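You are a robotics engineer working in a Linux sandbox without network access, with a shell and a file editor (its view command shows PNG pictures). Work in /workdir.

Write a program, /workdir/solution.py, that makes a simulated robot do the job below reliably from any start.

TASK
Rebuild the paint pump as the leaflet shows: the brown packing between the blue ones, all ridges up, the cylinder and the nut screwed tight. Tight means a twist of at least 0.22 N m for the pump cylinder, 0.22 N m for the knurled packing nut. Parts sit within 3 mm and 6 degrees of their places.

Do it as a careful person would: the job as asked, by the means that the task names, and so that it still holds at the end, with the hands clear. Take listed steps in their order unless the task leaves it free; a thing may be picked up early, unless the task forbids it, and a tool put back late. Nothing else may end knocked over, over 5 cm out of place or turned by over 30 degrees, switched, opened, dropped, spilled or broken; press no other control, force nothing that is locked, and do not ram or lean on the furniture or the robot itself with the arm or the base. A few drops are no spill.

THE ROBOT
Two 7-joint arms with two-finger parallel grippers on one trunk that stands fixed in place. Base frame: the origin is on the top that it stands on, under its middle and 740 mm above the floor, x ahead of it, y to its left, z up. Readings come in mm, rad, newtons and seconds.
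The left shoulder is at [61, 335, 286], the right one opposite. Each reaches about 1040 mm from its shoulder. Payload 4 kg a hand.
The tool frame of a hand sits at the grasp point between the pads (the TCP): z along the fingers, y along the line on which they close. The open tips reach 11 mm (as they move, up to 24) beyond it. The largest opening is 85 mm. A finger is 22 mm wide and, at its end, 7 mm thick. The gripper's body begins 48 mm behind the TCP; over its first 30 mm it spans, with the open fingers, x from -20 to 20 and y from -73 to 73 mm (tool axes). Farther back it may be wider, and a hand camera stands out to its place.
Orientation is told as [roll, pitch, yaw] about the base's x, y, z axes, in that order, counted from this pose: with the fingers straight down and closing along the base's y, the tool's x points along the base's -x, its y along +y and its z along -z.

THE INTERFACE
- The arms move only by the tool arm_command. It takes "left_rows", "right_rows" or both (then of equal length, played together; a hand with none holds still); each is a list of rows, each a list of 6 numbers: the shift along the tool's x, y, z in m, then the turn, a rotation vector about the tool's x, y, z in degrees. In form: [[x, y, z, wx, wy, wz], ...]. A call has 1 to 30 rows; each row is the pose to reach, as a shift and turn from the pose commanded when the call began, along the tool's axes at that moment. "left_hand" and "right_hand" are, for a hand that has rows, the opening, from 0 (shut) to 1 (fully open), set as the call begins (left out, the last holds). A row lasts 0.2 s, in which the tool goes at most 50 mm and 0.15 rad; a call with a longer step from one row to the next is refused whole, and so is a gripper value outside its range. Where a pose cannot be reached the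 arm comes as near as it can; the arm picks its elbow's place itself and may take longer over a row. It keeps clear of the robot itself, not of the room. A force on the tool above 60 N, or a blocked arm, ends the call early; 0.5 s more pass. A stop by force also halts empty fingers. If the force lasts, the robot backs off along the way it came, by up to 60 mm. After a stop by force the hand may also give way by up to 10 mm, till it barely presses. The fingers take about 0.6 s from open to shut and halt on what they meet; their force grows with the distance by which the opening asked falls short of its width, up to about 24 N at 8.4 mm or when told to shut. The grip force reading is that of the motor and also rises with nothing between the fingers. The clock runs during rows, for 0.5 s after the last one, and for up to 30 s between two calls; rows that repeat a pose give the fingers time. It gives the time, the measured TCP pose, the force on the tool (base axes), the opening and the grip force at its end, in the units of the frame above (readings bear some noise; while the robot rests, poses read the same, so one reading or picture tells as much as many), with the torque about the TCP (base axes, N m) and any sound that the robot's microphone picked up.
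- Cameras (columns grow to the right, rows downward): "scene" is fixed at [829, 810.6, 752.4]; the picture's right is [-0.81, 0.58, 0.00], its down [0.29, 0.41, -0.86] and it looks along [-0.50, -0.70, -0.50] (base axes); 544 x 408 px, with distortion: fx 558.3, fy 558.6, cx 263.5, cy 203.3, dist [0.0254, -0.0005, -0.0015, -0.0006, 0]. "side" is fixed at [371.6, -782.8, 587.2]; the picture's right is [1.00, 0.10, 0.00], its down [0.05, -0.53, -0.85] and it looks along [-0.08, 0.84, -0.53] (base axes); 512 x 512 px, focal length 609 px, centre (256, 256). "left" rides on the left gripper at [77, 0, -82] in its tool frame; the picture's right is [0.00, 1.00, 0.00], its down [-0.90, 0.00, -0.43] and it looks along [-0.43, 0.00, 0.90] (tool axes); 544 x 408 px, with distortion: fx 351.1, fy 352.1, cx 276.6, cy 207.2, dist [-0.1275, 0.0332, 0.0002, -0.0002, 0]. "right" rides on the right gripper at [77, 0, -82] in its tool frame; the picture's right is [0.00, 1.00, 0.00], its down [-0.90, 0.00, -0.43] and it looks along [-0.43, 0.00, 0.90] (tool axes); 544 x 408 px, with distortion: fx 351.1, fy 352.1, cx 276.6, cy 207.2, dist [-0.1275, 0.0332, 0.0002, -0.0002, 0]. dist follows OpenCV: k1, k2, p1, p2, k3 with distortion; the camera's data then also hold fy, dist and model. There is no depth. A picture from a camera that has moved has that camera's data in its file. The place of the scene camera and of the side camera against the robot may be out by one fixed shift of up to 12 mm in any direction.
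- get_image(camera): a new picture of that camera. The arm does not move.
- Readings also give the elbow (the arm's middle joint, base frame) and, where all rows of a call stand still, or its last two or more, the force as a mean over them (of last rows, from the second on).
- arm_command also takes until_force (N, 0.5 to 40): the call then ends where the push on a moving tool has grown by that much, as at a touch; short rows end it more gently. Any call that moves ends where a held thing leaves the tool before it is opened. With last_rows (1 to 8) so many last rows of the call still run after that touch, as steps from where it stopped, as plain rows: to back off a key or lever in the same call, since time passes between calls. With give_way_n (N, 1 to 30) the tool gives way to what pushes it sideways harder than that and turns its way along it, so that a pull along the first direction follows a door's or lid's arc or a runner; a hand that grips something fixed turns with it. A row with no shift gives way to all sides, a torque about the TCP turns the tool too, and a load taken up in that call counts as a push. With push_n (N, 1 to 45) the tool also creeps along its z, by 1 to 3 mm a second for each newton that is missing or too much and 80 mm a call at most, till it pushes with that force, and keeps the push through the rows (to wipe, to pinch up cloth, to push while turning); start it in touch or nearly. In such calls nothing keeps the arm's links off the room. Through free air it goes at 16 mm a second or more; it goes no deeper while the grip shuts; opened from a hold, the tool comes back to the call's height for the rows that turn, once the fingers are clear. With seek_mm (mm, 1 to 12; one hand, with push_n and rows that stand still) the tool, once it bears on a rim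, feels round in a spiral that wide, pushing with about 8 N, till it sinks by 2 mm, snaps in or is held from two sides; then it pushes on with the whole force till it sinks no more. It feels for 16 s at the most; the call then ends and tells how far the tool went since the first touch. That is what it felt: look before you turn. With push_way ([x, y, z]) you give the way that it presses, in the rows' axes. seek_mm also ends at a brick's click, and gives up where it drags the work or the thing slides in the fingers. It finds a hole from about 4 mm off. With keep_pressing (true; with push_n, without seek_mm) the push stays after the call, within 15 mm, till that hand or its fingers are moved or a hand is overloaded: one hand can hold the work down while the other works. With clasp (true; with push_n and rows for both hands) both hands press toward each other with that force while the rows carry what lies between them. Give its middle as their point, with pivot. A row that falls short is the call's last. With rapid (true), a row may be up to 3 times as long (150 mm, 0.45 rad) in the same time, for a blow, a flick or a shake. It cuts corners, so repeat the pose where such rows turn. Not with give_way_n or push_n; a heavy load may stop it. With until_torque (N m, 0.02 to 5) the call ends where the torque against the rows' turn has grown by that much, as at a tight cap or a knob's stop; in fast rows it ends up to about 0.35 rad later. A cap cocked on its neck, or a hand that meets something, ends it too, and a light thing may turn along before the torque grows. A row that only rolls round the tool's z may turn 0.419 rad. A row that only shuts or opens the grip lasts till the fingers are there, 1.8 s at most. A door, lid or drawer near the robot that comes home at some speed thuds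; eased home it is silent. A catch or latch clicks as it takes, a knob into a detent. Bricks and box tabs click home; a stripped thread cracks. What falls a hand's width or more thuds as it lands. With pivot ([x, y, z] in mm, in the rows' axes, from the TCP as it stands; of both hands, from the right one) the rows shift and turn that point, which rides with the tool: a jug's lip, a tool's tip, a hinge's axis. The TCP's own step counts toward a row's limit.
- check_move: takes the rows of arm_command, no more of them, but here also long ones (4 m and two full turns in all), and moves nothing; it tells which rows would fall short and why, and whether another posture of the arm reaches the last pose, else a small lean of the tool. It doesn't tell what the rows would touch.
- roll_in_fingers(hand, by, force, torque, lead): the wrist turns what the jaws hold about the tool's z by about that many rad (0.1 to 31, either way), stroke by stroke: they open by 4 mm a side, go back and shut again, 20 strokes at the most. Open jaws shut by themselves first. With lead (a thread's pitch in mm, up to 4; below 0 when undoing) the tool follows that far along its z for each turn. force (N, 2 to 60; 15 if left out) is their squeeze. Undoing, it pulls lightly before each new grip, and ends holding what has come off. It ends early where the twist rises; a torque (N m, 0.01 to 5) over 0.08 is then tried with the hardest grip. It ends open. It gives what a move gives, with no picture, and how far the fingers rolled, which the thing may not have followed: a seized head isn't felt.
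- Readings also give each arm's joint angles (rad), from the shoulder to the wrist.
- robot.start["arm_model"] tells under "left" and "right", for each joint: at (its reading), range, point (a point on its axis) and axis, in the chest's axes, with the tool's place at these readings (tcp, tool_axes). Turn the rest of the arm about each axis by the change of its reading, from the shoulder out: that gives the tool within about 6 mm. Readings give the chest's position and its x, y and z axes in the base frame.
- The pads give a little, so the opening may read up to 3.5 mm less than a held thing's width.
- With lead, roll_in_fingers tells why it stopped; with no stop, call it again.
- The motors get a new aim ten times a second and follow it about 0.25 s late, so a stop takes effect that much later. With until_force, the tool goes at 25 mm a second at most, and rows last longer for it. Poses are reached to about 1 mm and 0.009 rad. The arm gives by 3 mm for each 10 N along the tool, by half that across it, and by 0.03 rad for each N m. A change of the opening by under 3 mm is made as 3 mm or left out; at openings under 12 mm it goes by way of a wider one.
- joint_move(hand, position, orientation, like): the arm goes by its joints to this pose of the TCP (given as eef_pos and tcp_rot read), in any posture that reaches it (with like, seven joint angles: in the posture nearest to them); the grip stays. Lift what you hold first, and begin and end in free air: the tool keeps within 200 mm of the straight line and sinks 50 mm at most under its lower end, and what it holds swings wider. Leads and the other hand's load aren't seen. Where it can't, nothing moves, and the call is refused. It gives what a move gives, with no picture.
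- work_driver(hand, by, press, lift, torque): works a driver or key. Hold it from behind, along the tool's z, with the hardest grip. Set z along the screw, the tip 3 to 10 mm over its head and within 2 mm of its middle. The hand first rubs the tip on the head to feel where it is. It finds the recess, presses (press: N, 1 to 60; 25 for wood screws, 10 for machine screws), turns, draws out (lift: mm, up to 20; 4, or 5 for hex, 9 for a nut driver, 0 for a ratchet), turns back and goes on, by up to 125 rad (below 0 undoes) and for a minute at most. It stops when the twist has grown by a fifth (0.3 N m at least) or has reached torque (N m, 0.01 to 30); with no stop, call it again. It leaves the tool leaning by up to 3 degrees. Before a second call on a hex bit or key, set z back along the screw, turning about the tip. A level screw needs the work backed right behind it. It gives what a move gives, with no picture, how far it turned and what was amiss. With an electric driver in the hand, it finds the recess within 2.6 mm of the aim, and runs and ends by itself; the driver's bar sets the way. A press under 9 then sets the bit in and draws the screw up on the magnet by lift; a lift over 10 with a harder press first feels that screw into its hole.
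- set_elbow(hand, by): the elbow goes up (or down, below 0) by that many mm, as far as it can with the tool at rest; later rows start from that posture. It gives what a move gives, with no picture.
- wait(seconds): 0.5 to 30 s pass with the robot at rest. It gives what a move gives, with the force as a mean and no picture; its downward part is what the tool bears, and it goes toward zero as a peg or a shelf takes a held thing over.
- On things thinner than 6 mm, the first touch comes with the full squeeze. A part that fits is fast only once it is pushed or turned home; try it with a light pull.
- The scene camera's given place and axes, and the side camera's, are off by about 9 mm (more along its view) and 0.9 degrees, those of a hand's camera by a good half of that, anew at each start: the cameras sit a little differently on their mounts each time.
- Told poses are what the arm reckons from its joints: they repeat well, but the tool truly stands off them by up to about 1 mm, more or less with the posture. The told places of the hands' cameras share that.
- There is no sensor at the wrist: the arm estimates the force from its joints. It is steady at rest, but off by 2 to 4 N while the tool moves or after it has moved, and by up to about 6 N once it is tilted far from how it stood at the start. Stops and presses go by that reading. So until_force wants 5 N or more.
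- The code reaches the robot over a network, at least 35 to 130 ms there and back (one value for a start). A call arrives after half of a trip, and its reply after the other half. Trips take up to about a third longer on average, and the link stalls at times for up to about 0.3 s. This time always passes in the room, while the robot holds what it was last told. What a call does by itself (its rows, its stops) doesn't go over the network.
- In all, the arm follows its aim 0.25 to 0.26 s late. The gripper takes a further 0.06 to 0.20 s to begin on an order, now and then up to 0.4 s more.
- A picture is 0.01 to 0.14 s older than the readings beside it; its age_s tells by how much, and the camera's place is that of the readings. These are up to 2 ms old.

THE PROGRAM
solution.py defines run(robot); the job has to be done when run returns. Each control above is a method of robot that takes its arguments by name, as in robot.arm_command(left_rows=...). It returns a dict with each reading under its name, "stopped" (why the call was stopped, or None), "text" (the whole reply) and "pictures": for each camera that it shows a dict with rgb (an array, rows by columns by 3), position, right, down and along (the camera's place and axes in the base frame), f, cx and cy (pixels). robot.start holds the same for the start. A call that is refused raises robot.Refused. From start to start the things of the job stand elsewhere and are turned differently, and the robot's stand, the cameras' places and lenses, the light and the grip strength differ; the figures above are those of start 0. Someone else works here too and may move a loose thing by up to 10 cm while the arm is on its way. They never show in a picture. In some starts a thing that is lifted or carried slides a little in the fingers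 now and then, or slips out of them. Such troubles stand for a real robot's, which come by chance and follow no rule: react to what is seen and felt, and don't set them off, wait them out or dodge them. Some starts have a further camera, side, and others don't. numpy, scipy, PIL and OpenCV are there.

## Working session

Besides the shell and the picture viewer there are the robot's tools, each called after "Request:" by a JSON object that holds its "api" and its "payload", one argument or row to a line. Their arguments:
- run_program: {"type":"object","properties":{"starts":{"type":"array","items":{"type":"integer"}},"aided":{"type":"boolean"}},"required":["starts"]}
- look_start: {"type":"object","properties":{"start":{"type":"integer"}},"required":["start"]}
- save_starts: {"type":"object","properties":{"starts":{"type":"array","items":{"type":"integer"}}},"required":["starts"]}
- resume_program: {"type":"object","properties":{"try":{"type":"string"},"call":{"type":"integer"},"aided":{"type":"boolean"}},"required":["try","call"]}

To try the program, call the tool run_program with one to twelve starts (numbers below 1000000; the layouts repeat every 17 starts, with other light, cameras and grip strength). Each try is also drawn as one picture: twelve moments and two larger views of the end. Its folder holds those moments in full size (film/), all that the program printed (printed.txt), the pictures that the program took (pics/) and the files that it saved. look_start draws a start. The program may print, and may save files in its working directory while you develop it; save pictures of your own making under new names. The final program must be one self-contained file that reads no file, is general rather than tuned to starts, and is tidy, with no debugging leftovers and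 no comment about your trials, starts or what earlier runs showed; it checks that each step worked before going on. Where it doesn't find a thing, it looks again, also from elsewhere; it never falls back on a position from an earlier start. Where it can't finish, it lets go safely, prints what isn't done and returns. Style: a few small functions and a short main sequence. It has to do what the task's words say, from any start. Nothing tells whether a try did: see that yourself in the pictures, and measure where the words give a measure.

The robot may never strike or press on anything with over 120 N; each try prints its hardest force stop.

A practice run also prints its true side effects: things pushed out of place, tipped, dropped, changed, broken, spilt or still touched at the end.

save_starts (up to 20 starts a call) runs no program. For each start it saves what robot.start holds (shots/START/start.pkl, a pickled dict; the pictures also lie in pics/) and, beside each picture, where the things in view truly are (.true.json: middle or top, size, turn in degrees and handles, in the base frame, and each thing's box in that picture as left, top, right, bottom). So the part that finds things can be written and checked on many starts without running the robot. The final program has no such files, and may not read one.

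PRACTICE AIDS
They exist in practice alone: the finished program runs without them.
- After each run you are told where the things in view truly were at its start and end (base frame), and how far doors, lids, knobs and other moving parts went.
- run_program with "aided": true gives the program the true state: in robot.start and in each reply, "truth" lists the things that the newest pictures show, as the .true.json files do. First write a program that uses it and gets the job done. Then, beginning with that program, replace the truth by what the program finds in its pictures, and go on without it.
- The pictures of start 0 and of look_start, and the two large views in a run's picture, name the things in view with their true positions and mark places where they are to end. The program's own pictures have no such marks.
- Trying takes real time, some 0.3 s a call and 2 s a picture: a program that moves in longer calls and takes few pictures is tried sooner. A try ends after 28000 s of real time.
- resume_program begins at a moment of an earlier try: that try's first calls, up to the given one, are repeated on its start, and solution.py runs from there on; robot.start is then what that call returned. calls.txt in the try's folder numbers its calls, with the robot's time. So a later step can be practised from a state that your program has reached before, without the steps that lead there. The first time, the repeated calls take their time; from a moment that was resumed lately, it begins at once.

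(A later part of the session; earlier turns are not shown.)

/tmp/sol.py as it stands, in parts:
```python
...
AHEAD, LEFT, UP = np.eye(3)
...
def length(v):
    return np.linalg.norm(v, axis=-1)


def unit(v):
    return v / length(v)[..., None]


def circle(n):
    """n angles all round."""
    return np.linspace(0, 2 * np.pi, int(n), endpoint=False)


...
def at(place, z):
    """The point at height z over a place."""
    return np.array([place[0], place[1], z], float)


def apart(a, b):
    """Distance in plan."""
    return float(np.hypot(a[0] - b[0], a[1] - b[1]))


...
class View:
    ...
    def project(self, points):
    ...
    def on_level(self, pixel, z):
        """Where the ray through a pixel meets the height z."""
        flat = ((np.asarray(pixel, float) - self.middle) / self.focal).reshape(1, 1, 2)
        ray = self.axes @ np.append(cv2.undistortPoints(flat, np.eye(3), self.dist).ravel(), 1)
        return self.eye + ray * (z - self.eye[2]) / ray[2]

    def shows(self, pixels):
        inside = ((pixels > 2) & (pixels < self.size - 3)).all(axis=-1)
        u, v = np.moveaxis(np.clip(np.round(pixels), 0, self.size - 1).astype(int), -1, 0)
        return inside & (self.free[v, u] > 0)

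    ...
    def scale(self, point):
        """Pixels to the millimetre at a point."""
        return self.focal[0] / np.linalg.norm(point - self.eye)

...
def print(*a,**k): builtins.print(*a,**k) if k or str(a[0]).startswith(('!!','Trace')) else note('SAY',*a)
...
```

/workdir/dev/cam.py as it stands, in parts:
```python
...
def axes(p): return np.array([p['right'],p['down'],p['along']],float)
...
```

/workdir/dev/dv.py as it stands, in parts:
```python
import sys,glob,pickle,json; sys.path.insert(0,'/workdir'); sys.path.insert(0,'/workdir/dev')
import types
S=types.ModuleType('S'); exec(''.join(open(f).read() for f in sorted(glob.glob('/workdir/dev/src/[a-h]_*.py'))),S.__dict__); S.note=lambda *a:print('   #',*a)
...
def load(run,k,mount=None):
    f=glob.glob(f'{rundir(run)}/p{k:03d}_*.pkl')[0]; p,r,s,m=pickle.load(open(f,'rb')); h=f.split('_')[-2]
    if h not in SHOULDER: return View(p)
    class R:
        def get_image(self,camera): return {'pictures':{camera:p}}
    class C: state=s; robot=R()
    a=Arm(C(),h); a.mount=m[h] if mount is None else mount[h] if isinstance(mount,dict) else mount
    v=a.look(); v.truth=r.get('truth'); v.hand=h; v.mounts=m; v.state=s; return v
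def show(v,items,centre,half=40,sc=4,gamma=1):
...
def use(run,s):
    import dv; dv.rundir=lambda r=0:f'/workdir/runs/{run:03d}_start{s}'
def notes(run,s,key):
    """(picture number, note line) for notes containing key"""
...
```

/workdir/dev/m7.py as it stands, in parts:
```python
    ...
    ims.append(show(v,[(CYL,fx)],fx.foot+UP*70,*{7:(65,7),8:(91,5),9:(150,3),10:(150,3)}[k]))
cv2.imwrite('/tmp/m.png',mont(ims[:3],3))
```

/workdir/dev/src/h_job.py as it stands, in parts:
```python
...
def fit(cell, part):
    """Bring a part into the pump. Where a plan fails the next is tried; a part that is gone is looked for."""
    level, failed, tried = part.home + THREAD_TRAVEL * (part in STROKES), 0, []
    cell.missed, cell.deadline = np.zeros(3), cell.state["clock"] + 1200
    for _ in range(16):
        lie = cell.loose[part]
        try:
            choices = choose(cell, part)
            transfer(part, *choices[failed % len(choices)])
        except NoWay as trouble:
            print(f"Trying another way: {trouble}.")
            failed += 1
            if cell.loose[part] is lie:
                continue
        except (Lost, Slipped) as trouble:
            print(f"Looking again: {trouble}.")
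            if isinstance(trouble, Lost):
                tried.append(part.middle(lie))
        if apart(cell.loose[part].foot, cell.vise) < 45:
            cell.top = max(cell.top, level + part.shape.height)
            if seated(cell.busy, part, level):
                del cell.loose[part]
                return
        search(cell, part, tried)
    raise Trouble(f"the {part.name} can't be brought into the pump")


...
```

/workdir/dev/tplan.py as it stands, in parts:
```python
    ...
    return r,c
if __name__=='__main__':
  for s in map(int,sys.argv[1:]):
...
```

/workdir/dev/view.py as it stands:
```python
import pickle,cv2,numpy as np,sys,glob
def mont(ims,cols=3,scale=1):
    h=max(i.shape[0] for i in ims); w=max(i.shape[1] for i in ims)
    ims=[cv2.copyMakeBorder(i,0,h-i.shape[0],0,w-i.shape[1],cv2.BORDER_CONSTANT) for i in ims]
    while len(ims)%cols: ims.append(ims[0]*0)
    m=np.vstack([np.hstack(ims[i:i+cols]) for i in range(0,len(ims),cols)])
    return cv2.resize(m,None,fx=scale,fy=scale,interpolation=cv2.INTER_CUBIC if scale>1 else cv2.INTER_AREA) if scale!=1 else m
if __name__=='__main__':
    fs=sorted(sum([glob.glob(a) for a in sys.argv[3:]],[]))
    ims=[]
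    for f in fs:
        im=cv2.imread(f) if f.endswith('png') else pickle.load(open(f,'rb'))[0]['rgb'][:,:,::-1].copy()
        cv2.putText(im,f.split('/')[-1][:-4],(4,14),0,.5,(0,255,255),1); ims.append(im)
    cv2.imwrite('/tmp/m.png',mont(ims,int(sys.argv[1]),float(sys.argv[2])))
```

```bash
cd /workdir; cat > /tmp/b1.py <<'E'
import sys; sys.path.insert(0,'dev')
from dv import *
import dv
ims=[]
for s,k0,k1,p in ((0,23,120,(15,-204,8)),(5,33,130,(325,-143,8)),(13,43,90,(189,-76,17)),(8,36,90,(248,-278,26))):
    use(42,s); p=np.array(p,float); n=0
    for k in range(k0,k1):
        try: v=load(42,k)
        except IndexError: break
        if v.shows(v.project(p)) and length(v.eye-p)<480 and (p-v.eye)@v.axes[:,2]>0:
            im=show(v,[],p,half=int(16*v.scale(p)),sc=4); im=cv2.resize(im,(130,130),interpolation=cv2.INTER_CUBIC)
            cv2.putText(im,f'{s}:{k} {length(v.eye-p):.0f}',(2,10),0,.4,(0,255,255),1); ims.append(im); n+=1
            if n==24: break
    while len(ims)%12: ims.append(ims[0]*0)
cv2.imwrite('/tmp/m.png',mont(ims,12))
E
python3 /tmp/b1.py
```

```text
(no output)
```

View /tmp/m.png

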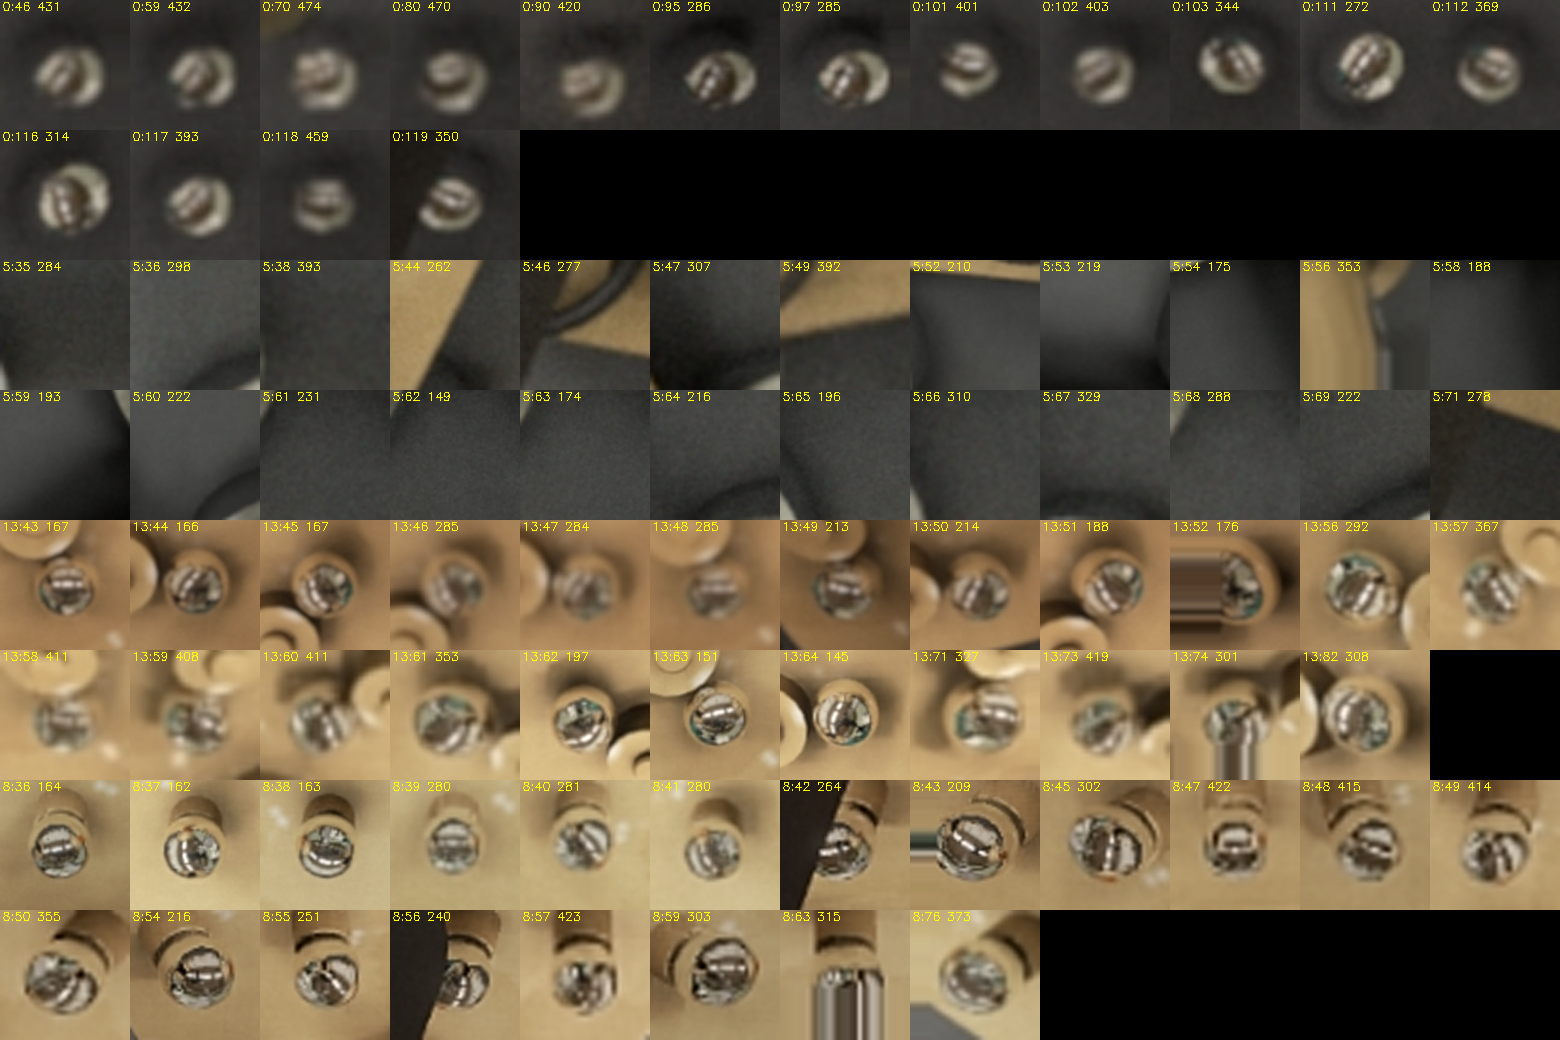

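```bash
cd /workdir; cat > dev/tball.py <<'E'
import sys; sys.path.insert(0,'/workdir/dev')
from dv import *
import dv
def maps(view,level,middle,reach,step=0.75):
    steps=np.arange(-reach,reach,step)
    centres=at(middle,level+8)+steps[:,None,None]*LEFT+steps[:,None]*AHEAD
    pts=centres+8*unit(unit(view.eye-centres)+0.7*UP)
    px=view.project(pts).astype(np.float32)
    plan=np.log(cv2.remap(view.rgb.astype(np.float32),px[...,0],px[...,1],cv2.INTER_CUBIC).clip(0)+15)
    return centres,plan,view.shows(px)
def disc(r0,r1,step=0.75):
    n=int(r1/step)+1; o=step*(np.arange(-n,n+1)+1j*np.arange(-n,n+1)[:,None]); k=((np.abs(o)>=r0)&(np.abs(o)<=r1)).astype(np.float32)
    return k/k.sum(),o
def glitter(view,level,middle,reach):
    c,plan,sh=maps(view,level,middle,reach)
    L=cv2.GaussianBlur(plan.mean(2),(0,0),0.7)
    g=(cv2.Sobel(L,-1,1,0,scale=.125)+1j*cv2.Sobel(L,-1,0,1,scale=.125))/0.75
    e=np.abs(g)**2
    b=e/(e+0.06**2)*sh; t=g*g/(e+0.06**2)*sh
    k,o=disc(0,5); k2,o2=disc(9,13)
    inner=cv2.filter2D(b,-1,k); outer=cv2.filter2D(b,-1,k2)
    kr=k*np.exp(2j*np.angle(o)); rad=cv2.filter2D(t.real.copy(),-1,kr.real)+cv2.filter2D(t.imag.copy(),-1,kr.imag)
    tint=-np.diff(cv2.filter2D(plan,-1,k),axis=2)
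    return c,inner,outer,rad,tint,sh
if __name__=='__main__':
    ims=[]
    for s,ks,p in ((0,(95,111),(15,-204,0)),(13,(43,46,56),(189,-76,9)),(8,(36,39),(248,-278,18)),(0,(26,),(295,-212,18))):
        use(42,s); p=np.array(p,float)
        for k in ks:
            v=load(42,k); c,i,o,r,t,sh=glitter(v,p[2],p,140)
            sc=(i-np.maximum(r,0)-o)
            n=len(c)//2; w=np.s_[n-4:n+5,n-4:n+5]; j=np.unravel_index(sc[w].argmax(),(9,9))
            print(s,k,'true',sc[w][j].round(2),i[w][j].round(2),o[w][j].round(2),r[w][j].round(2),t[w][j])
            pk=np.argwhere((sc==cv2.dilate(sc,np.ones((15,15))))); pk=sorted(pk,key=lambda q:-sc[tuple(q)])[:4]
            for q in pk: q=tuple(q); print('     ',c[q][:2].round(),sc[q].round(2),i[q].round(2),o[q].round(2),r[q].round(2),t[q])
            ims+=[(np.exp(maps(v,p[2],p,140)[1])-15).clip(0,255).astype(np.uint8)[...,::-1],np.repeat((sc.clip(0,1)*400).clip(0,255).astype(np.uint8)[...,None],3,2)]
    cv2.imwrite('/tmp/m.png',mont(ims,4))
E
python3 dev/tball.py
```

```text
0 95 true 0.52 0.82 0.26 0.03 [0.09 0.15]
      [ 155. -334.] 0.61 0.65 0.03 0.01 [0.04 0.04]
      [  -4. -131.] 0.61 0.78 0.18 -0.09 [0.04 0.04]
      [ 128. -309.] 0.6 0.63 0.03 -0.08 [0.04 0.05]
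      [  12. -199.] 0.55 0.79 0.24 0.0 [0.08 0.14]
0 111 true 0.56 0.83 0.26 0.01 [0.08 0.12]
      [ 134. -158.] 0.58 0.61 0.03 -0.01 [0.03 0.05]
      [  15. -202.] 0.56 0.83 0.26 0.01 [0.08 0.12]
      [  -1. -109.] 0.52 0.6 0.08 -0.01 [0.05 0.07]
      [  25. -116.] 0.49 0.7 0.21 -0.01 [0.04 0.05]
13 43 true 0.5 0.81 0.3 0.01 [0.14 0.18]
      [ 139. -190.] 0.64 0.66 0.01 0.01 [0.09 0.09]
      [ 245. -123.] 0.6 0.85 0.25 -0.04 [0.23 0.36]
      [ 144. -134.] 0.6 0.79 0.2 -0.01 [0.18 0.23]
      [ 163. -149.] 0.57 0.82 0.24 0.01 [0.19 0.25]
13 46 true 0.2 0.67 0.47 0.01 [0.17 0.21]
      [ 186. -130.] 0.62 0.89 0.27 -0.02 [0.19 0.27]
      [ 122. -200.] 0.61 0.62 0.01 -0.02 [0.09 0.09]
      [ 164. -200.] 0.6 0.85 0.25 -0.22 [0.14 0.16]
      [122.  50.] 0.56 0.86 0.3 0.0 [0.11 0.09]
13 56 true 0.44 0.81 0.37 -0.03 [0.11 0.19]
      [ 181. -142.] 0.69 0.86 0.16 0.01 [0.14 0.24]
      [ 246. -123.] 0.56 0.83 0.27 -0.06 [0.17 0.35]
      [318. -84.] 0.53 0.55 0.01 0.02 [0.04 0.07]
      [ 328. -172.] 0.49 0.65 0.15 0.01 [0.14 0.26]
8 36 true 0.61 0.85 0.19 0.04 [0.08 0.16]
      [ 249. -276.] 0.61 0.85 0.19 0.04 [0.08 0.16]
      [ 185. -221.] 0.59 0.86 0.27 -0.01 [0.12 0.24]
      [ 168. -242.] 0.56 0.81 0.24 -0.03 [0.07 0.15]
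      [ 137. -325.] 0.54 0.74 0.19 -0.01 [0.13 0.25]
8 39 true 0.53 0.72 0.17 0.01 [0.06 0.15]
      [ 150. -301.] 0.6 0.69 0.08 0.01 [0.03 0.06]
      [ 247. -278.] 0.53 0.72 0.17 0.01 [0.06 0.15]
      [ 159. -173.] 0.53 0.61 0.08 -0.01 [0.01 0.05]
      [ 184. -218.] 0.53 0.81 0.28 -0.01 [0.13 0.24]
0 26 true 0.41 0.69 0.28 -0.04 [0.17 0.35]
      [ 240. -141.] 0.61 0.89 0.28 -0.0 [0.14 0.24]
      [ 256. -160.] 0.6 0.88 0.27 0.0 [0.14 0.23]
      [ 289. -218.] 0.58 0.89 0.31 -0.02 [0.18 0.35]
      [243. -86.] 0.56 0.58 0.02 -0.02 [0.04 0.04]
```

View /tmp/m.png

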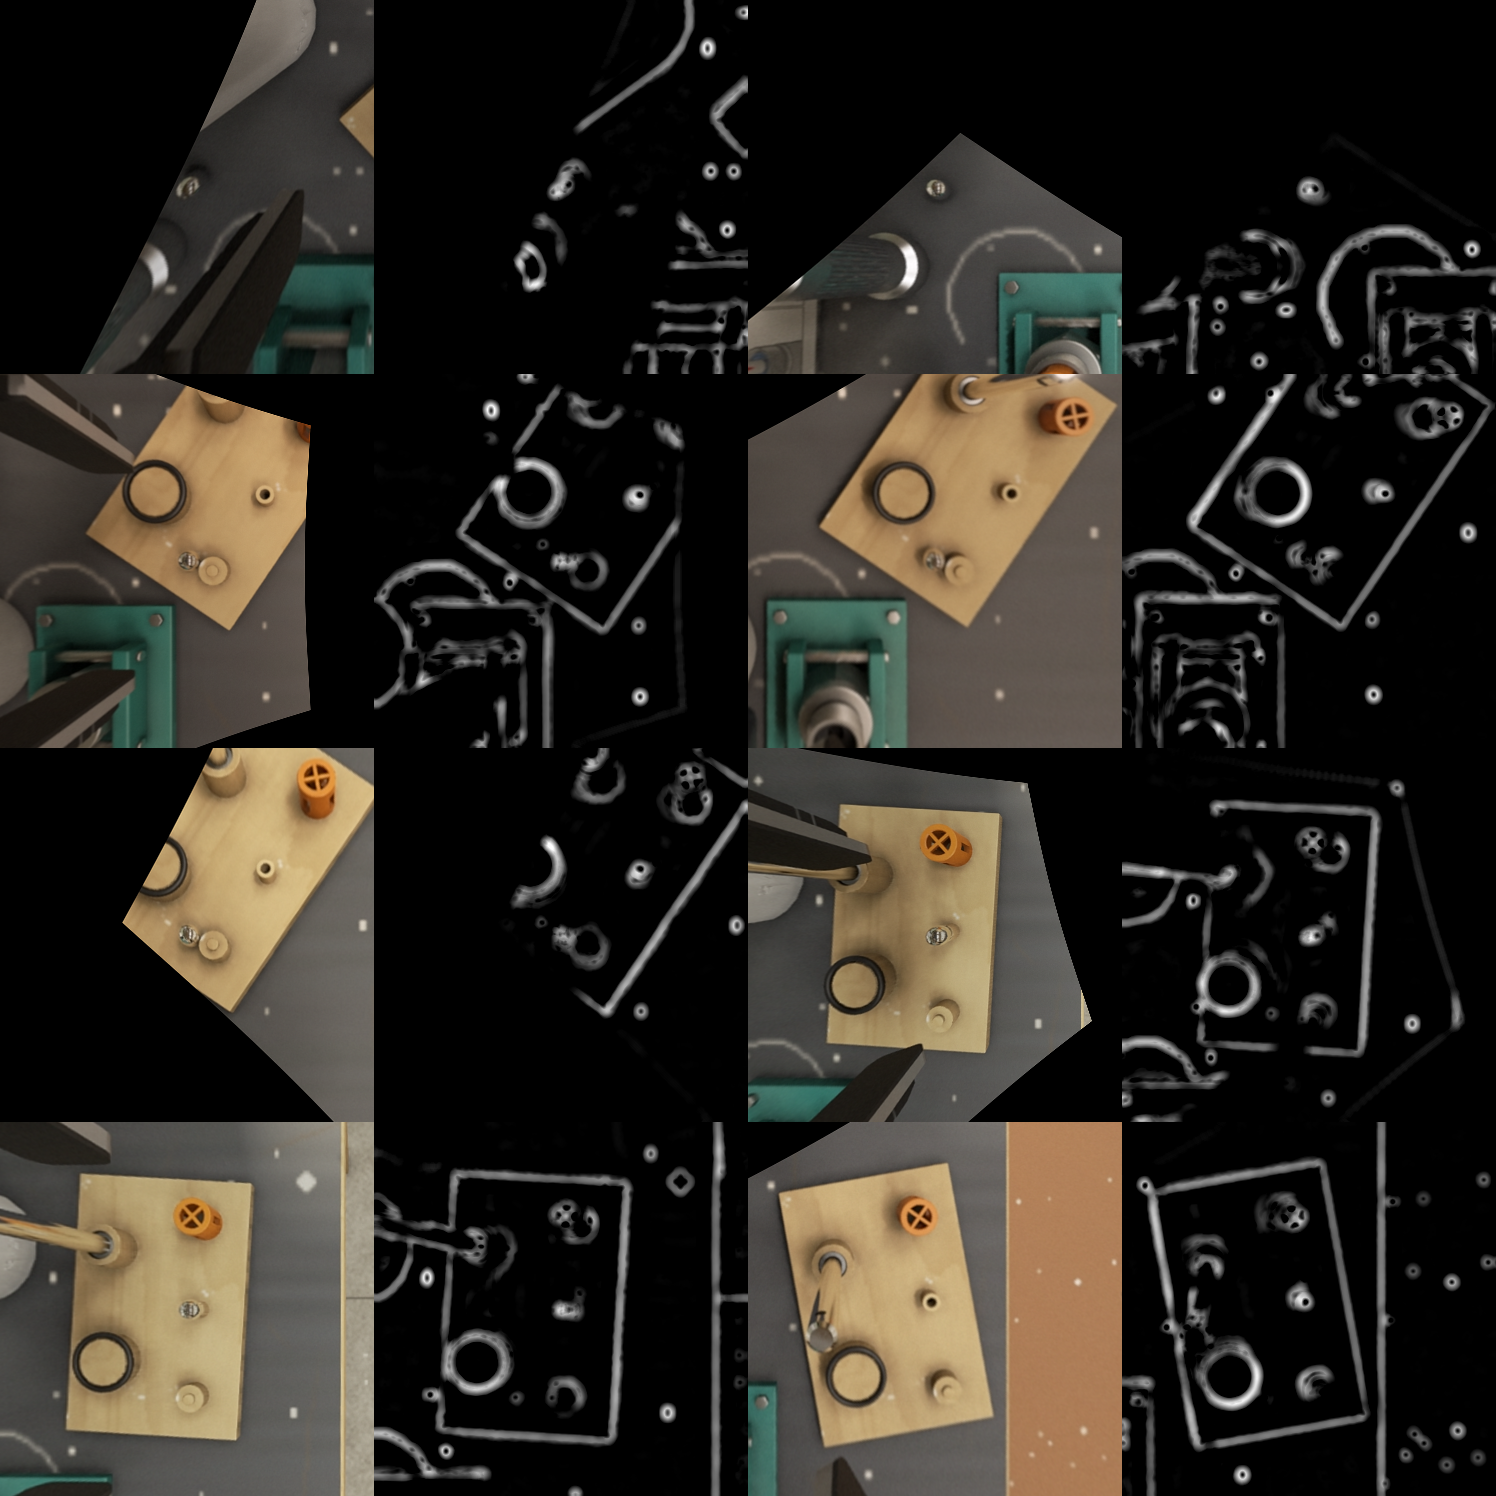

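```bash
cd /workdir; cat > dev/tball.py <<'E'
import sys; sys.path.insert(0,'/workdir/dev')
from dv import *
import dv
def sky(n,span=1.0):
    s=np.linspace(-span,span,n); x,y=np.meshgrid(s,s); r=x*x+y*y
    return np.stack([2*x,2*y,1-r],-1)/(1+r)[...,None]
def env(v,c,d):
    pts=c[...,None,:]+8*unit(unit(v.eye-c)[...,None,:]+d)
    px=v.project(pts).astype(np.float32).reshape(-1,d.shape[0],2)
    return cv2.remap(v.rgb,px[...,0],px[...,1],cv2.INTER_CUBIC).reshape(pts.shape)
if __name__=='__main__':
    ims=[]; D=sky(120,1.1).reshape(-1,3)
    for s,ks0,p0,ks,p in ((0,(21,22),(295.66,-212.65,26),(95,97,111,116,103,119),(15,-204,8)),(13,(41,42),(247.69,-126.5,26),(43,44,45,46,47,48,62,63,64,56),(189,-76,17)),(8,(34,35),(247.7,-276.85,26),(36,37,38,39,40,41,54,55,59),(248,-278,26))):
        use(42,s)
        for k,q in [(k,p0) for k in ks0]+[(k,p) for k in ks]:
            v=load(42,k); im=env(v,np.array(q,float),D).reshape(120,120,3)[...,::-1].copy(); cv2.circle(im,(60,60),31,(255,0,255),1)
            cv2.putText(im,f'{s}:{k} {length(v.eye-q):.0f}',(2,10),0,.4,(0,255,255),1); ims.append(im)
        while len(ims)%12: ims.append(ims[0]*0)
    cv2.imwrite('/tmp/m.png',mont(ims,12))
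E
python3 dev/tball.py
```

```text
(no output)
```

View /tmp/m.png

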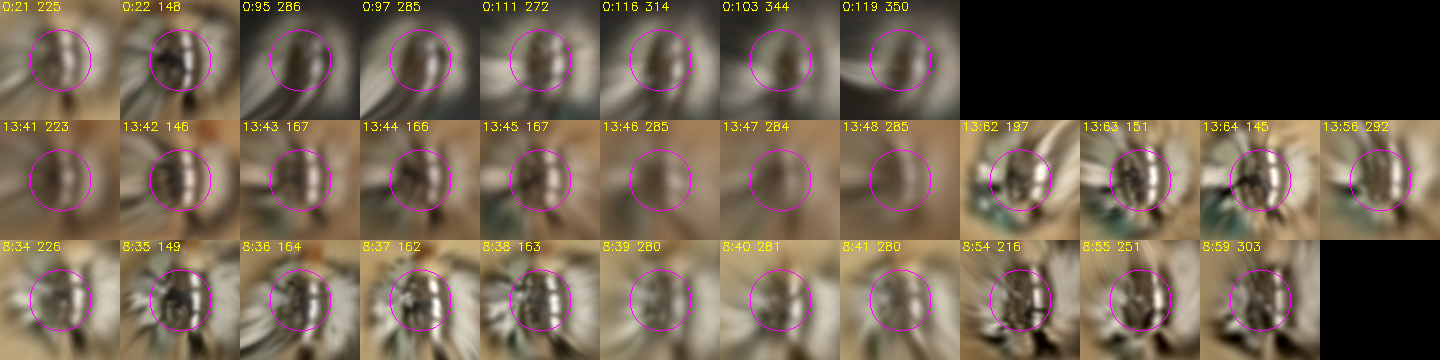

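```bash
cd /workdir; grep -H -E 'not where|slipped|missed' runs/0{23,24,25,26,28,29,32,37,40,41}_*/printed.txt | sed 's/runs.//; s/.printed.txt//; s/Looking again: //' | cut -c1-90 | uniq | head -50
cat > dev/tball.py <<'E'
import sys,time; sys.path.insert(0,'/workdir/dev')
from dv import *
import dv
def skyd(n=9,span=0.75):
    s=np.linspace(-span,span,n); x,y=np.meshgrid(s,s); r=x*x+y*y
    return (np.stack([2*x,2*y,1-r],-1)/(1+r)[...,None])[r<=span*span*1.05]
SKY=skyd()
def mirrored(v,c):
    pts=c[...,None,:]+8*unit(unit(v.eye-c)[...,None,:]+SKY)
    px=v.project(pts).astype(np.float32)
    out=np.concatenate([cv2.remap(v.rgb.astype(np.float32),p,None,cv2.INTER_LINEAR) for p in np.array_split(px.reshape(-1,len(SKY),2),px.size//len(SKY)//40000+1)]).reshape(pts.shape)
    L=np.sqrt(out+10); L=L/L.mean(axis=(-1,-2),keepdims=True)-1
    return L.reshape(*L.shape[:-2],-1), v.shows(v.project(c))
def score(v,c,T):
    L,sh=mirrored(v,c)
    return np.where(sh,(L@T)/np.sqrt(((L*L).sum(-1)+len(T)*0.03**2)*(T@T)),np.nan)
def best(views,T,middle,reach,step=1.2):
    steps=np.arange(-reach,reach,step); out=[]
    for level in (0,9,18):
        c=at(middle,level+8)+steps[:,None,None]*LEFT+steps[:,None]*AHEAD
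        s=np.array([score(v,c,T) for v in views]); n=(~np.isnan(s)).sum(0)
        m=(np.nansum(s,0)+0.3*np.maximum(2-n,0))/np.maximum(n,2)
        pk=np.argwhere((m==cv2.dilate(m,np.ones((15,15))))&(m>0.3))
        out+=[(m[tuple(q)],c[tuple(q)],s[:,q[0],q[1]]) for q in pk]
    return sorted(out,key=lambda o:-o[0])
if __name__=='__main__':
    for s,ks0,p0,kss,p in ((0,(21,22),(295.66,-212.65,26),((95,97),(111,116),(26,27,28),(23,24,25)),(15,-204,8)),(13,(41,42),(247.69,-126.5,26),((43,44,45),(46,47,48),(56,57,58)),(189,-76,17)),(8,(34,35),(247.7,-276.85,26),((36,37,38),(39,40,41),(48,49,50)),(248,-278,26))):
        use(42,s); T=np.mean([mirrored(load(42,k),np.array(p0))[0] for k in ks0],0); p=np.array(p,float)
        for ks in kss:
            vs=[load(42,k) for k in ks]; t=time.time(); o=best(vs,T,p if ks[0]>30 else np.array(p0),110)
            tr=[x for x in o if apart(x[1],p)<8]; fa=[x for x in o if apart(x[1],p)>=12]
            print(s,ks,round(time.time()-t,1),'TRUE',[(round(float(x[0]),2),x[1].round(1).tolist(),x[2].round(2).tolist()) for x in tr[:1]],'FALSE',[(round(float(x[0]),2),x[1].round().tolist()) for x in fa[:3]])
E
python3 dev/tball.py
```

```text
025_start0:    raise Lost(f"the {part.name} is not where it was")
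025_start0:<run_path>.Lost: the piston rod is not where it was
025_start10:    raise Lost(f"the fingers missed the {part.name}")
025_start10:<run_path>.Lost: the fingers missed the piston rod
026_start11:    raise Lost(f"the {part.name} is not where it was")
026_start11:<run_path>.Lost: the ball guide is not where it was
028_start11:the part slipped out of the left hand.
028_start11:the fingers missed the valve seat.
028_start11:the part slipped out of the right hand.
028_start11:the packing nut is not where it was.
028_start11:the part slipped out of the right hand.
028_start2:the part slipped out of the right hand.
029_start14:the packing nut is not where it was.
029_start28:the ball guide is not where it was.
029_start6:the part slipped out of the left hand.
029_start6:the piston rod is not where it was.
032_start35:the fingers missed the valve seat.
032_start37:the fingers missed the valve seat.
032_start37:the valve seat is not where it was.
037_start42:the part slipped out of the left hand.
037_start46:the packing nut is not where it was.
040_start61:the part slipped out of the right hand.
040_start62:the ball guide is not where it was.
040_start63:the part slipped out of the right hand.
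040_start65:the packing nut is not where it was.
040_start67:the packing nut is not where it was.
041_start1078:the ball guide is not where it was.
041_start63:the part slipped out of the right hand.
041_start72:the packing nut is not where it was.
0 (95, 97) 1.1 TRUE [(0.7, [15.4, -202.4, 8.0], [0.6200000047683716, 0.7699999809265137])] FALSE [(0.73, [111.0, -195.0, 26.0]), (0.73, [107.0, -186.0, 17.0]), (0.73, [102.0, -175.0, 8.0])]
0 (111, 116) 1.1 TRUE [(0.79, [16.6, -203.6, 8.0], [0.7799999713897705, 0.7900000214576721])] FALSE [(0.7, [27.0, -98.0, 8.0]), (0.67, [31.0, -104.0, 17.0]), (0.66, [27.0, -116.0, 17.0])]
0 (26, 27, 28) 1.4 TRUE [] FALSE [(0.76, [218.0, -150.0, 17.0]), (0.73, [194.0, -183.0, 8.0]), (0.72, [192.0, -199.0, 8.0])]
0 (23, 24, 25) 1.5 TRUE [] FALSE [(0.74, [218.0, -150.0, 17.0]), (0.71, [192.0, -278.0, 17.0]), (0.71, [195.0, -182.0, 8.0])]
13 (43, 44, 45) 1.5 TRUE [(0.87, [189.4, -75.6, 17.0], [0.8500000238418579, 0.8500000238418579, 0.9200000166893005])] FALSE [(0.73, [147.0, -122.0, 17.0]), (0.71, [187.0, -134.0, 17.0]), (0.66, [249.0, -126.0, 17.0])]
13 (46, 47, 48) 1.5 TRUE [(0.86, [189.4, -75.6, 17.0], [0.8700000047683716, 0.8799999952316284, 0.8199999928474426])] FALSE [(0.75, [187.0, -133.0, 17.0]), (0.72, [146.0, -122.0, 17.0]), (0.7, [249.0, -126.0, 17.0])]
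13 (56, 57, 58) 1.5 TRUE [(0.83, [190.6, -76.8, 17.0], [0.8100000023841858, 0.8799999952316284, 0.800000011920929])] FALSE [(0.73, [149.0, -120.0, 17.0]), (0.72, [188.0, -132.0, 17.0]), (0.7, [183.0, -140.0, 8.0])]
8 (36, 37, 38) 1.5 TRUE [(0.67, [247.2, -276.4, 26.0], [0.7400000095367432, 0.6100000143051147, 0.6499999761581421])] FALSE [(0.64, [199.0, -236.0, 17.0]), (0.54, [156.0, -236.0, 17.0]), (0.53, [196.0, -329.0, 8.0])]
8 (39, 40, 41) 1.4 TRUE [(0.73, [248.4, -276.4, 26.0], [0.7699999809265137, 0.6899999976158142, 0.7099999785423279])] FALSE [(0.65, [158.0, -230.0, 17.0]), (0.64, [199.0, -239.0, 17.0]), (0.58, [246.0, -348.0, 26.0])]
8 (48, 49, 50) 1.4 TRUE [(0.67, [248.4, -277.6, 26.0], [0.7099999785423279, 0.6000000238418579, 0.699999988079071])] FALSE [(0.73, [199.0, -239.0, 17.0]), (0.53, [199.0, -245.0, 8.0]), (0.52, [252.0, -334.0, 17.0])]
```

```bash
cd /workdir; python3 - <<'E'
import sys; sys.path.insert(0,'dev')
from dv import *
for r,s in ((42,6),(31,9),(42,11),(42,5)):
    print(r,s,*[(n,l[:100]) for n,l in notes(r,s,'valve ball')][:9],sep='\n  ')
E
python3 dev/view.py 4 0.75 'runs/042_start5/p03[3-9]*' 'runs/042_start5/p04[0-4]*'
```

```text
42
  6
  (30, 'fit valve ball after call 90')
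  (31, 'spot valve ball [ 273.34 -198.17   18.  ] [ 2.4 -3.  -0. ] 0.63 0.92')
  (32, 'spot valve ball [ 274.58 -198.15   18.  ] [ 1.2  0.  -0. ] 0.63 0.89')
  (32, 'DROP valve ball [ 275. -199.   82.] [0. 0. 6.] 199.3')
  (35, 'close valve ball [ 275. -198.    8.] 0.0 3 [ 273.96 -197.16   20.82] 0.0 0.62 0.62')
  (38, 'wide valve ball [ 275. -198.   10.] [([274.0, -197.0, 24.0], 0.61)] 3')
  (38, 'found valve ball [ 273.96 -197.16   17.  ] [ 0. -0.  1.]')
  (39, 'spot valve ball [ 271.64 -194.75    9.  ] [-2.3  2.4  0. ] 0.65 0.89')
  (40, 'spot valve ball [ 270.93 -192.46    9.  ] [-0.7  2.3 -0. ] 0.66 0.84')
31
  9
  (18, 'fit valve ball after call 48')
  (19, 'spot valve ball [ 140.45 -147.8    18.  ] [-1.   0.8 -0. ] 0.6 0.96')
  (20, 'spot valve ball [ 140.46 -147.98   18.  ] [ 0.  -0.2 -0. ] 0.7 0.94')
  (20, 'DROP valve ball [ 262. -288.  111.] 11')
  (21, 'inspect valve ball [ 1.1  -0.61  0.  ] 0.62 0.91')
  (22, 'inspect valve ball [ 0.5  -3.48 -0.  ] 0.48 0.91')
  (23, 'inspect valve ball [-2.37 -3.83  0.  ] 0.42 0.86')
  (25, 'close valve ball [ 288. -309.    8.] 0.0 2 [ 292.21 -312.72   27.16] 0.0 0.51 0.51')
  (28, 'wide valve ball [ 288. -309.   10.] [([291.0, -316.0, 41.0], np.float64(0.64))] 15')
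42
  11
  (25, 'fit valve ball after call 73')
  (26, 'spot valve ball [  83.13 -174.74   18.  ] [-2.   1.1  0. ] 0.68 0.98')
  (27, 'spot valve ball [  83.54 -174.48   18.  ] [0.4 0.3 0. ] 0.65 0.97')
  (27, 'DROP valve ball [  84. -175.   61.] [0. 0. 6.] 165.0')
  (30, 'close valve ball [  83. -175.    8.] 0.0 3 [  83.87 -174.76   16.09] 0.0 0.74 0.74')
  (30, 'found valve ball [  83.87 -174.76   17.  ] [-0. -0.  1.]')
  (31, 'spot valve ball [  84.21 -174.58    9.  ] [0.3 0.2 0. ] 0.74 0.73')
  (32, 'spot valve ball [  84.1  -174.84    9.  ] [-0.1 -0.3 -0. ] 0.52 0.5')
  (35, 'close valve ball [  84. -175.    8.] 0.0 3 [  82.9  -172.54   16.13] 0.0 0.79 0.79')
42
  5
  (30, 'fit valve ball after call 88')
  (31, 'spot valve ball [ 120.48 -130.25   18.  ] [-0.4  0.4 -0. ] 0.67 0.94')
  (32, 'spot valve ball [ 119.56 -130.46   18.  ] [-0.9 -0.2  0. ] 0.69 0.89')
  (32, 'DROP valve ball [ 161. -167.  153.] [ 6. -7.  0.] 186.3')
  (35, 'close valve ball [ 179. -186.    8.] 0.0 3 [ 169.37 -176.92   13.46] 0.0 0.54 0.54')
  (38, 'wide valve ball [ 179. -186.   10.] [([120.0, -130.0, 16.0], 0.69)] 10')
  (41, 'close valve ball [ 120. -130.   16.] 0.69 3 [ 119.75 -130.61   15.79] 0.0 0.73 0.73')
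  (41, 'found valve ball [ 119.75 -130.61   17.  ] [-0. -0.  1.]')
  (42, 'spot valve ball [ 119.56 -130.06    9.  ] [-0.2  0.6  0. ] 0.78 0.62')
```

View /tmp/m.png

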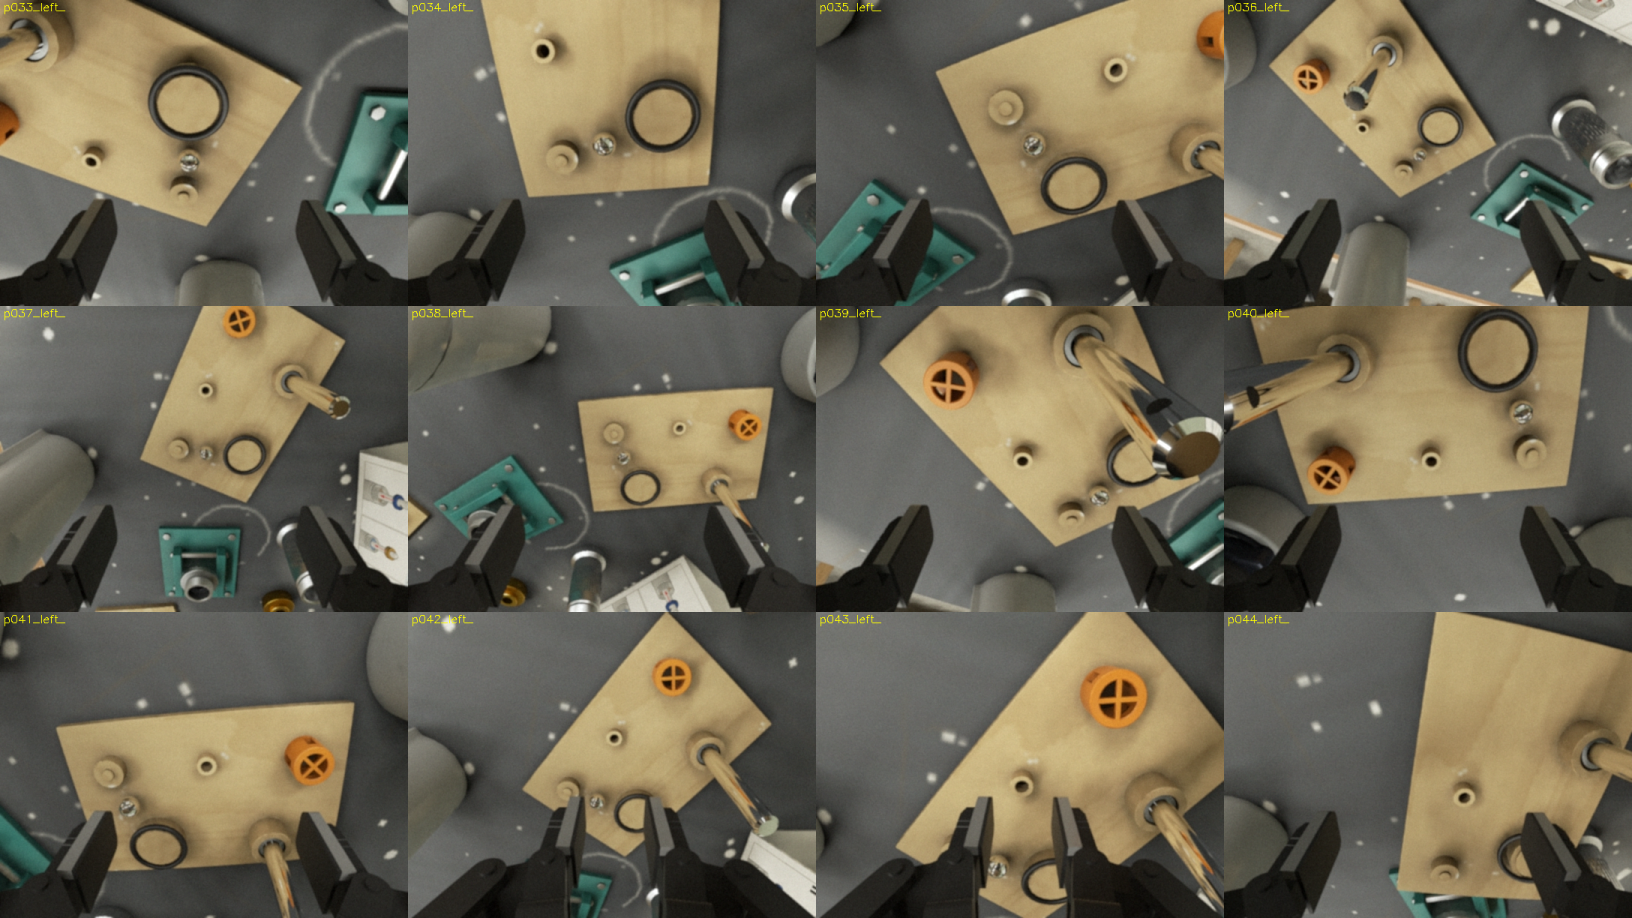

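```bash
cd /workdir; cat > dev/tball2.py <<'E'
import sys,time; sys.path.insert(0,'/workdir/dev')
from dv import *
import dv,pickle,os
CASES=[(42,0,(21,22),(295.66,-212.65,26),[(95,97),(111,116),(101,102,103),(26,27,28),(23,24,25),(37,38,39),(48,49),(50,51,52)],(15,-204,8)),
(42,13,(41,42),(247.69,-126.5,26),[(43,44,45),(46,47,48),(56,57,58),(49,50,51),(62,63,64)],(189,-76,17)),
(42,8,(34,35),(247.7,-276.85,26),[(36,37,38),(39,40,41),(48,49,50),(42,43,44),(54,55,56)],(248,-278,26)),
(42,5,(31,32),(119.56,-130.46,26),[(33,34,35),(36,37,38),(39,40,41)],(169.4,-177,17)),
(42,6,(31,32),(274.58,-198.15,26),[(33,34,35),(36,37,38)],(274.5,-198,26)),
(42,11,(26,27),(83.54,-174.48,26),[(28,29,30)],(999,999,0)),
(31,9,(19,20),(140.46,-147.98,26),[(26,27,28)],(999,999,0))]
def skyd(n,span):
    s=np.linspace(-span,span,n); x,y=np.meshgrid(s,s); r=x*x+y*y
    return (np.stack([2*x,2*y,1-r],-1)/(1+r)[...,None])[r<=span*span*1.05]
def raw(v,c,SKY):
    pts=c[...,None,:]+8*unit(unit(v.eye-c)[...,None,:]+SKY)
    px=v.project(pts).astype(np.float32)
    return np.concatenate([cv2.remap(v.rgb.astype(np.float32),p,None,cv2.INTER_LINEAR) for p in np.array_split(px.reshape(-1,len(SKY),2),px.size//len(SKY)//40000+1)]).reshape(pts.shape)
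if __name__=='__main__':
    import tball
    out=[]
    for r,s,k0,p0,kss,p in CASES:
        use(r,s); v0=[load(r,k) for k in k0]; T=np.mean([tball.mirrored(v,np.array(p0))[0] for v in v0],0); p=np.array(p,float)
        for ks in kss:
            vs=[load(r,k) for k in ks]; mid=np.mean([v.on_level(v.middle,10) for v in vs],0)
            o=tball.best(vs,T,mid,170,1.5)
            c=[x[1] for x in o if apart(x[1],p)>=12][:40]
            vis=sum(v.shows(v.project(p)) for v in vs)>=2
            out.append((r,s,k0,p0,ks,p if vis else None,c)); print(r,s,ks,vis,len(c))
    pickle.dump(out,open('/tmp/ballset.pkl','wb'))
E
python3 dev/tball2.py
cat > /tmp/b3.py <<'E'
import sys; sys.path.insert(0,'/workdir/dev')
from tball2 import *
data=pickle.load(open('/tmp/ballset.pkl','rb')); V={}
def view(r,s,k):
    if (r,s,k) not in V: use(r,s); V[r,s,k]=load(r,k)
    return V[r,s,k]
st=np.arange(-2.1,2.2,0.7); G=(st[:,None,None]*LEFT+st[:,None]*AHEAD).reshape(-1,3)
def run(n,span,variants):
    SKY=skyd(n,span); res={k:[] for k in variants}
    for r,s,k0,p0,ks,p,c in data:
        R0=[raw(view(r,s,k),np.array(p0),SKY) for k in k0]
        C=np.array(([p] if p is not None else [])+c)[:,None]+G
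        vs=[view(r,s,k) for k in ks]; R=[raw(v,C,SKY) for v in vs]; sh=np.array([v.shows(v.project(C)) for v in vs]); cnt=sh.sum(0)
        for name,(feat,sim) in variants.items():
            T=np.mean([feat(x,SKY) for x in R0],0)
            sc=np.array([sim(feat(x,SKY),T) for x in R]); m=((sc*sh).sum(0)+0.2*np.maximum(2-cnt,0))/np.maximum(cnt,2); m=m.max(1)
            res[name].append((m[0] if p is not None else np.nan,m[(p is not None):].max()))
    for name,v in res.items():
        v=np.array(v); t=v[:,0][~np.isnan(v[:,0])]
        print(n,span,name,'true',np.sort(t).round(2)[[0,1,2,3,len(t)//2]],'false',np.sort(v[:,1])[::-1].round(2)[[0,1,2,3,len(v)//2]],'margin',np.sort((v[:,0]-v[:,1])[~np.isnan(v[:,0])])[:3].round(2))
def flat(L): return L.reshape(*L.shape[:-2],-1)
def f0(x,S): L=np.sqrt(x+10); return flat(L/L.mean(axis=(-1,-2),keepdims=True)-1)
def f1(x,S):
    L=np.sqrt(x+10); L=L/L.mean(axis=(-1,-2),keepdims=True)-1; B=S[:,:2]; P=np.eye(len(S))-B@np.linalg.pinv(B); return flat(np.einsum('ij,...jk->...ik',P,L))
def fh(w):
    def f(x,S):
        L=np.sqrt(x+10); L=L/L.mean(axis=(-1,-2),keepdims=True)-1; K=np.exp(-(length(S[:,None]-S)/w)**2); P=np.eye(len(S))-K/K.sum(1,keepdims=True)
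        return flat(np.einsum('ij,...jk->...ik',P,L)+0.5*L.mean(-2,keepdims=True))
    return f
def ncc(L,T): return (L@T)/np.sqrt(((L*L).sum(-1)+len(T)*0.02**2)*(T@T))
def dice(L,T): return 2*(L@T)/((L*L).sum(-1)+T@T)
VAR={'f0 ncc':(f0,ncc),'f0 dice':(f0,dice),'f1 ncc':(f1,ncc),'f1 dice':(f1,dice),'h.7 ncc':(fh(.7),ncc),'h.5 ncc':(fh(.5),ncc),'h.7 dice':(fh(.7),dice)}
for n,span in ((9,.75),(11,.75),(9,.55),(13,.95)): run(n,span,VAR)
E
python3 /tmp/b3.py
```

```text
42 0 (95, 97) True 40
42 0 (111, 116) True 40
42 0 (101, 102, 103) True 40
42 0 (26, 27, 28) False 40
42 0 (23, 24, 25) False 40
42 0 (37, 38, 39) False 40
42 0 (48, 49) False 40
42 0 (50, 51, 52) False 40
42 13 (43, 44, 45) True 40
42 13 (46, 47, 48) True 40
42 13 (56, 57, 58) True 40
42 13 (49, 50, 51) True 40
42 13 (62, 63, 64) True 40
42 8 (36, 37, 38) True 40
42 8 (39, 40, 41) True 40
42 8 (48, 49, 50) True 40
42 8 (42, 43, 44) True 40
42 8 (54, 55, 56) True 40
42 5 (33, 34, 35) True 40
42 5 (36, 37, 38) True 40
42 5 (39, 40, 41) True 40
42 6 (33, 34, 35) True 40
42 6 (36, 37, 38) True 40
42 11 (28, 29, 30) False 40
31 9 (26, 27, 28) False 40
9 0.75 f0 ncc true [0.68 0.69 0.73 0.75 0.82] false [0.8  0.77 0.77 0.76 0.72] margin [-0.07 -0.05  0.04]
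9 0.75 f0 dice true [0.66 0.67 0.73 0.75 0.82] false [0.8  0.77 0.75 0.74 0.65] margin [-0.08 -0.05  0.09]
9 0.75 f1 ncc true [0.64 0.7  0.74 0.75 0.81] false [0.76 0.74 0.73 0.72 0.66] margin [0.02 0.02 0.04]
9 0.75 f1 dice true [0.64 0.68 0.74 0.74 0.8 ] false [0.76 0.7  0.7  0.69 0.62] margin [0.03 0.04 0.05]
9 0.75 h.7 ncc true [0.57 0.63 0.63 0.64 0.74] false [0.69 0.61 0.61 0.6  0.53] margin [0.05 0.08 0.08]
9 0.75 h.5 ncc true [0.54 0.58 0.59 0.61 0.7 ] false [0.64 0.56 0.55 0.53 0.48] margin [0.06 0.11 0.11]
9 0.75 h.7 dice true [0.57 0.6  0.63 0.65 0.73] false [0.69 0.61 0.58 0.57 0.51] margin [0.05 0.08 0.09]
11 0.75 f0 ncc true [0.65 0.71 0.72 0.74 0.82] false [0.73 0.73 0.73 0.73 0.66] margin [-0.06 -0.02  0.09]
11 0.75 f0 dice true [0.63 0.71 0.71 0.74 0.82] false [0.74 0.73 0.72 0.7  0.63] margin [-0.07 -0.02  0.13]
11 0.75 f1 ncc true [0.59 0.68 0.71 0.74 0.82] false [0.74 0.71 0.7  0.68 0.61] margin [0.01 0.06 0.11]
11 0.75 f1 dice true [0.59 0.68 0.71 0.73 0.81] false [0.75 0.69 0.65 0.65 0.59] margin [0.   0.08 0.12]
11 0.75 h.7 ncc true [0.51 0.59 0.64 0.69 0.75] false [0.65 0.59 0.57 0.56 0.47] margin [0.03 0.05 0.17]
11 0.75 h.5 ncc true [0.46 0.56 0.59 0.66 0.72] false [0.6  0.53 0.5  0.5  0.44] margin [0.01 0.08 0.15]
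11 0.75 h.7 dice true [0.5  0.59 0.62 0.68 0.74] false [0.66 0.56 0.55 0.55 0.45] margin [0.02 0.06 0.18]
9 0.55 f0 ncc true [0.68 0.74 0.79 0.8  0.86] false [0.85 0.83 0.82 0.81 0.73] margin [-0.07 -0.03 -0.02]
9 0.55 f0 dice true [0.64 0.74 0.78 0.78 0.86] false [0.82 0.8  0.8  0.78 0.69] margin [-0.11  0.01  0.03]
9 0.55 f1 ncc true [0.57 0.68 0.69 0.71 0.82] false [0.82 0.75 0.75 0.7  0.63] margin [-0.04  0.    0.01]
9 0.55 f1 dice true [0.54 0.67 0.69 0.72 0.81] false [0.81 0.74 0.72 0.7  0.62] margin [-0.01  0.    0.01]
9 0.55 h.7 ncc true [0.54 0.66 0.67 0.68 0.8 ] false [0.78 0.71 0.7  0.66 0.57] margin [-0.04  0.01  0.01]
9 0.55 h.5 ncc true [0.5  0.62 0.63 0.64 0.78] false [0.75 0.65 0.64 0.62 0.51] margin [-0.02  0.03  0.03]
9 0.55 h.7 dice true [0.5  0.64 0.68 0.68 0.79] false [0.77 0.7  0.68 0.65 0.56] margin [-0.02 -0.02  0.03]
13 0.95 f0 ncc true [0.6  0.65 0.71 0.73 0.81] false [0.66 0.66 0.66 0.64 0.61] margin [-0.03 -0.01  0.11]
13 0.95 f0 dice true [0.6  0.65 0.71 0.72 0.81] false [0.65 0.65 0.63 0.63 0.58] margin [-0.02  0.02  0.12]
13 0.95 f1 ncc true [0.58 0.68 0.69 0.74 0.81] false [0.67 0.67 0.66 0.65 0.6 ] margin [-0.04  0.06  0.1 ]
13 0.95 f1 dice true [0.59 0.68 0.69 0.73 0.8 ] false [0.66 0.65 0.65 0.64 0.56] margin [-0.04  0.11  0.12]
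13 0.95 h.7 ncc true [0.51 0.59 0.62 0.67 0.72] false [0.57 0.55 0.52 0.52 0.42] margin [0.04 0.11 0.18]
13 0.95 h.5 ncc true [0.49 0.54 0.6  0.65 0.7 ] false [0.54 0.5  0.5  0.49 0.42] margin [0.05 0.12 0.12]
13 0.95 h.7 dice true [0.51 0.57 0.62 0.65 0.72] false [0.57 0.51 0.51 0.51 0.41] margin [0.03 0.13 0.19]
```

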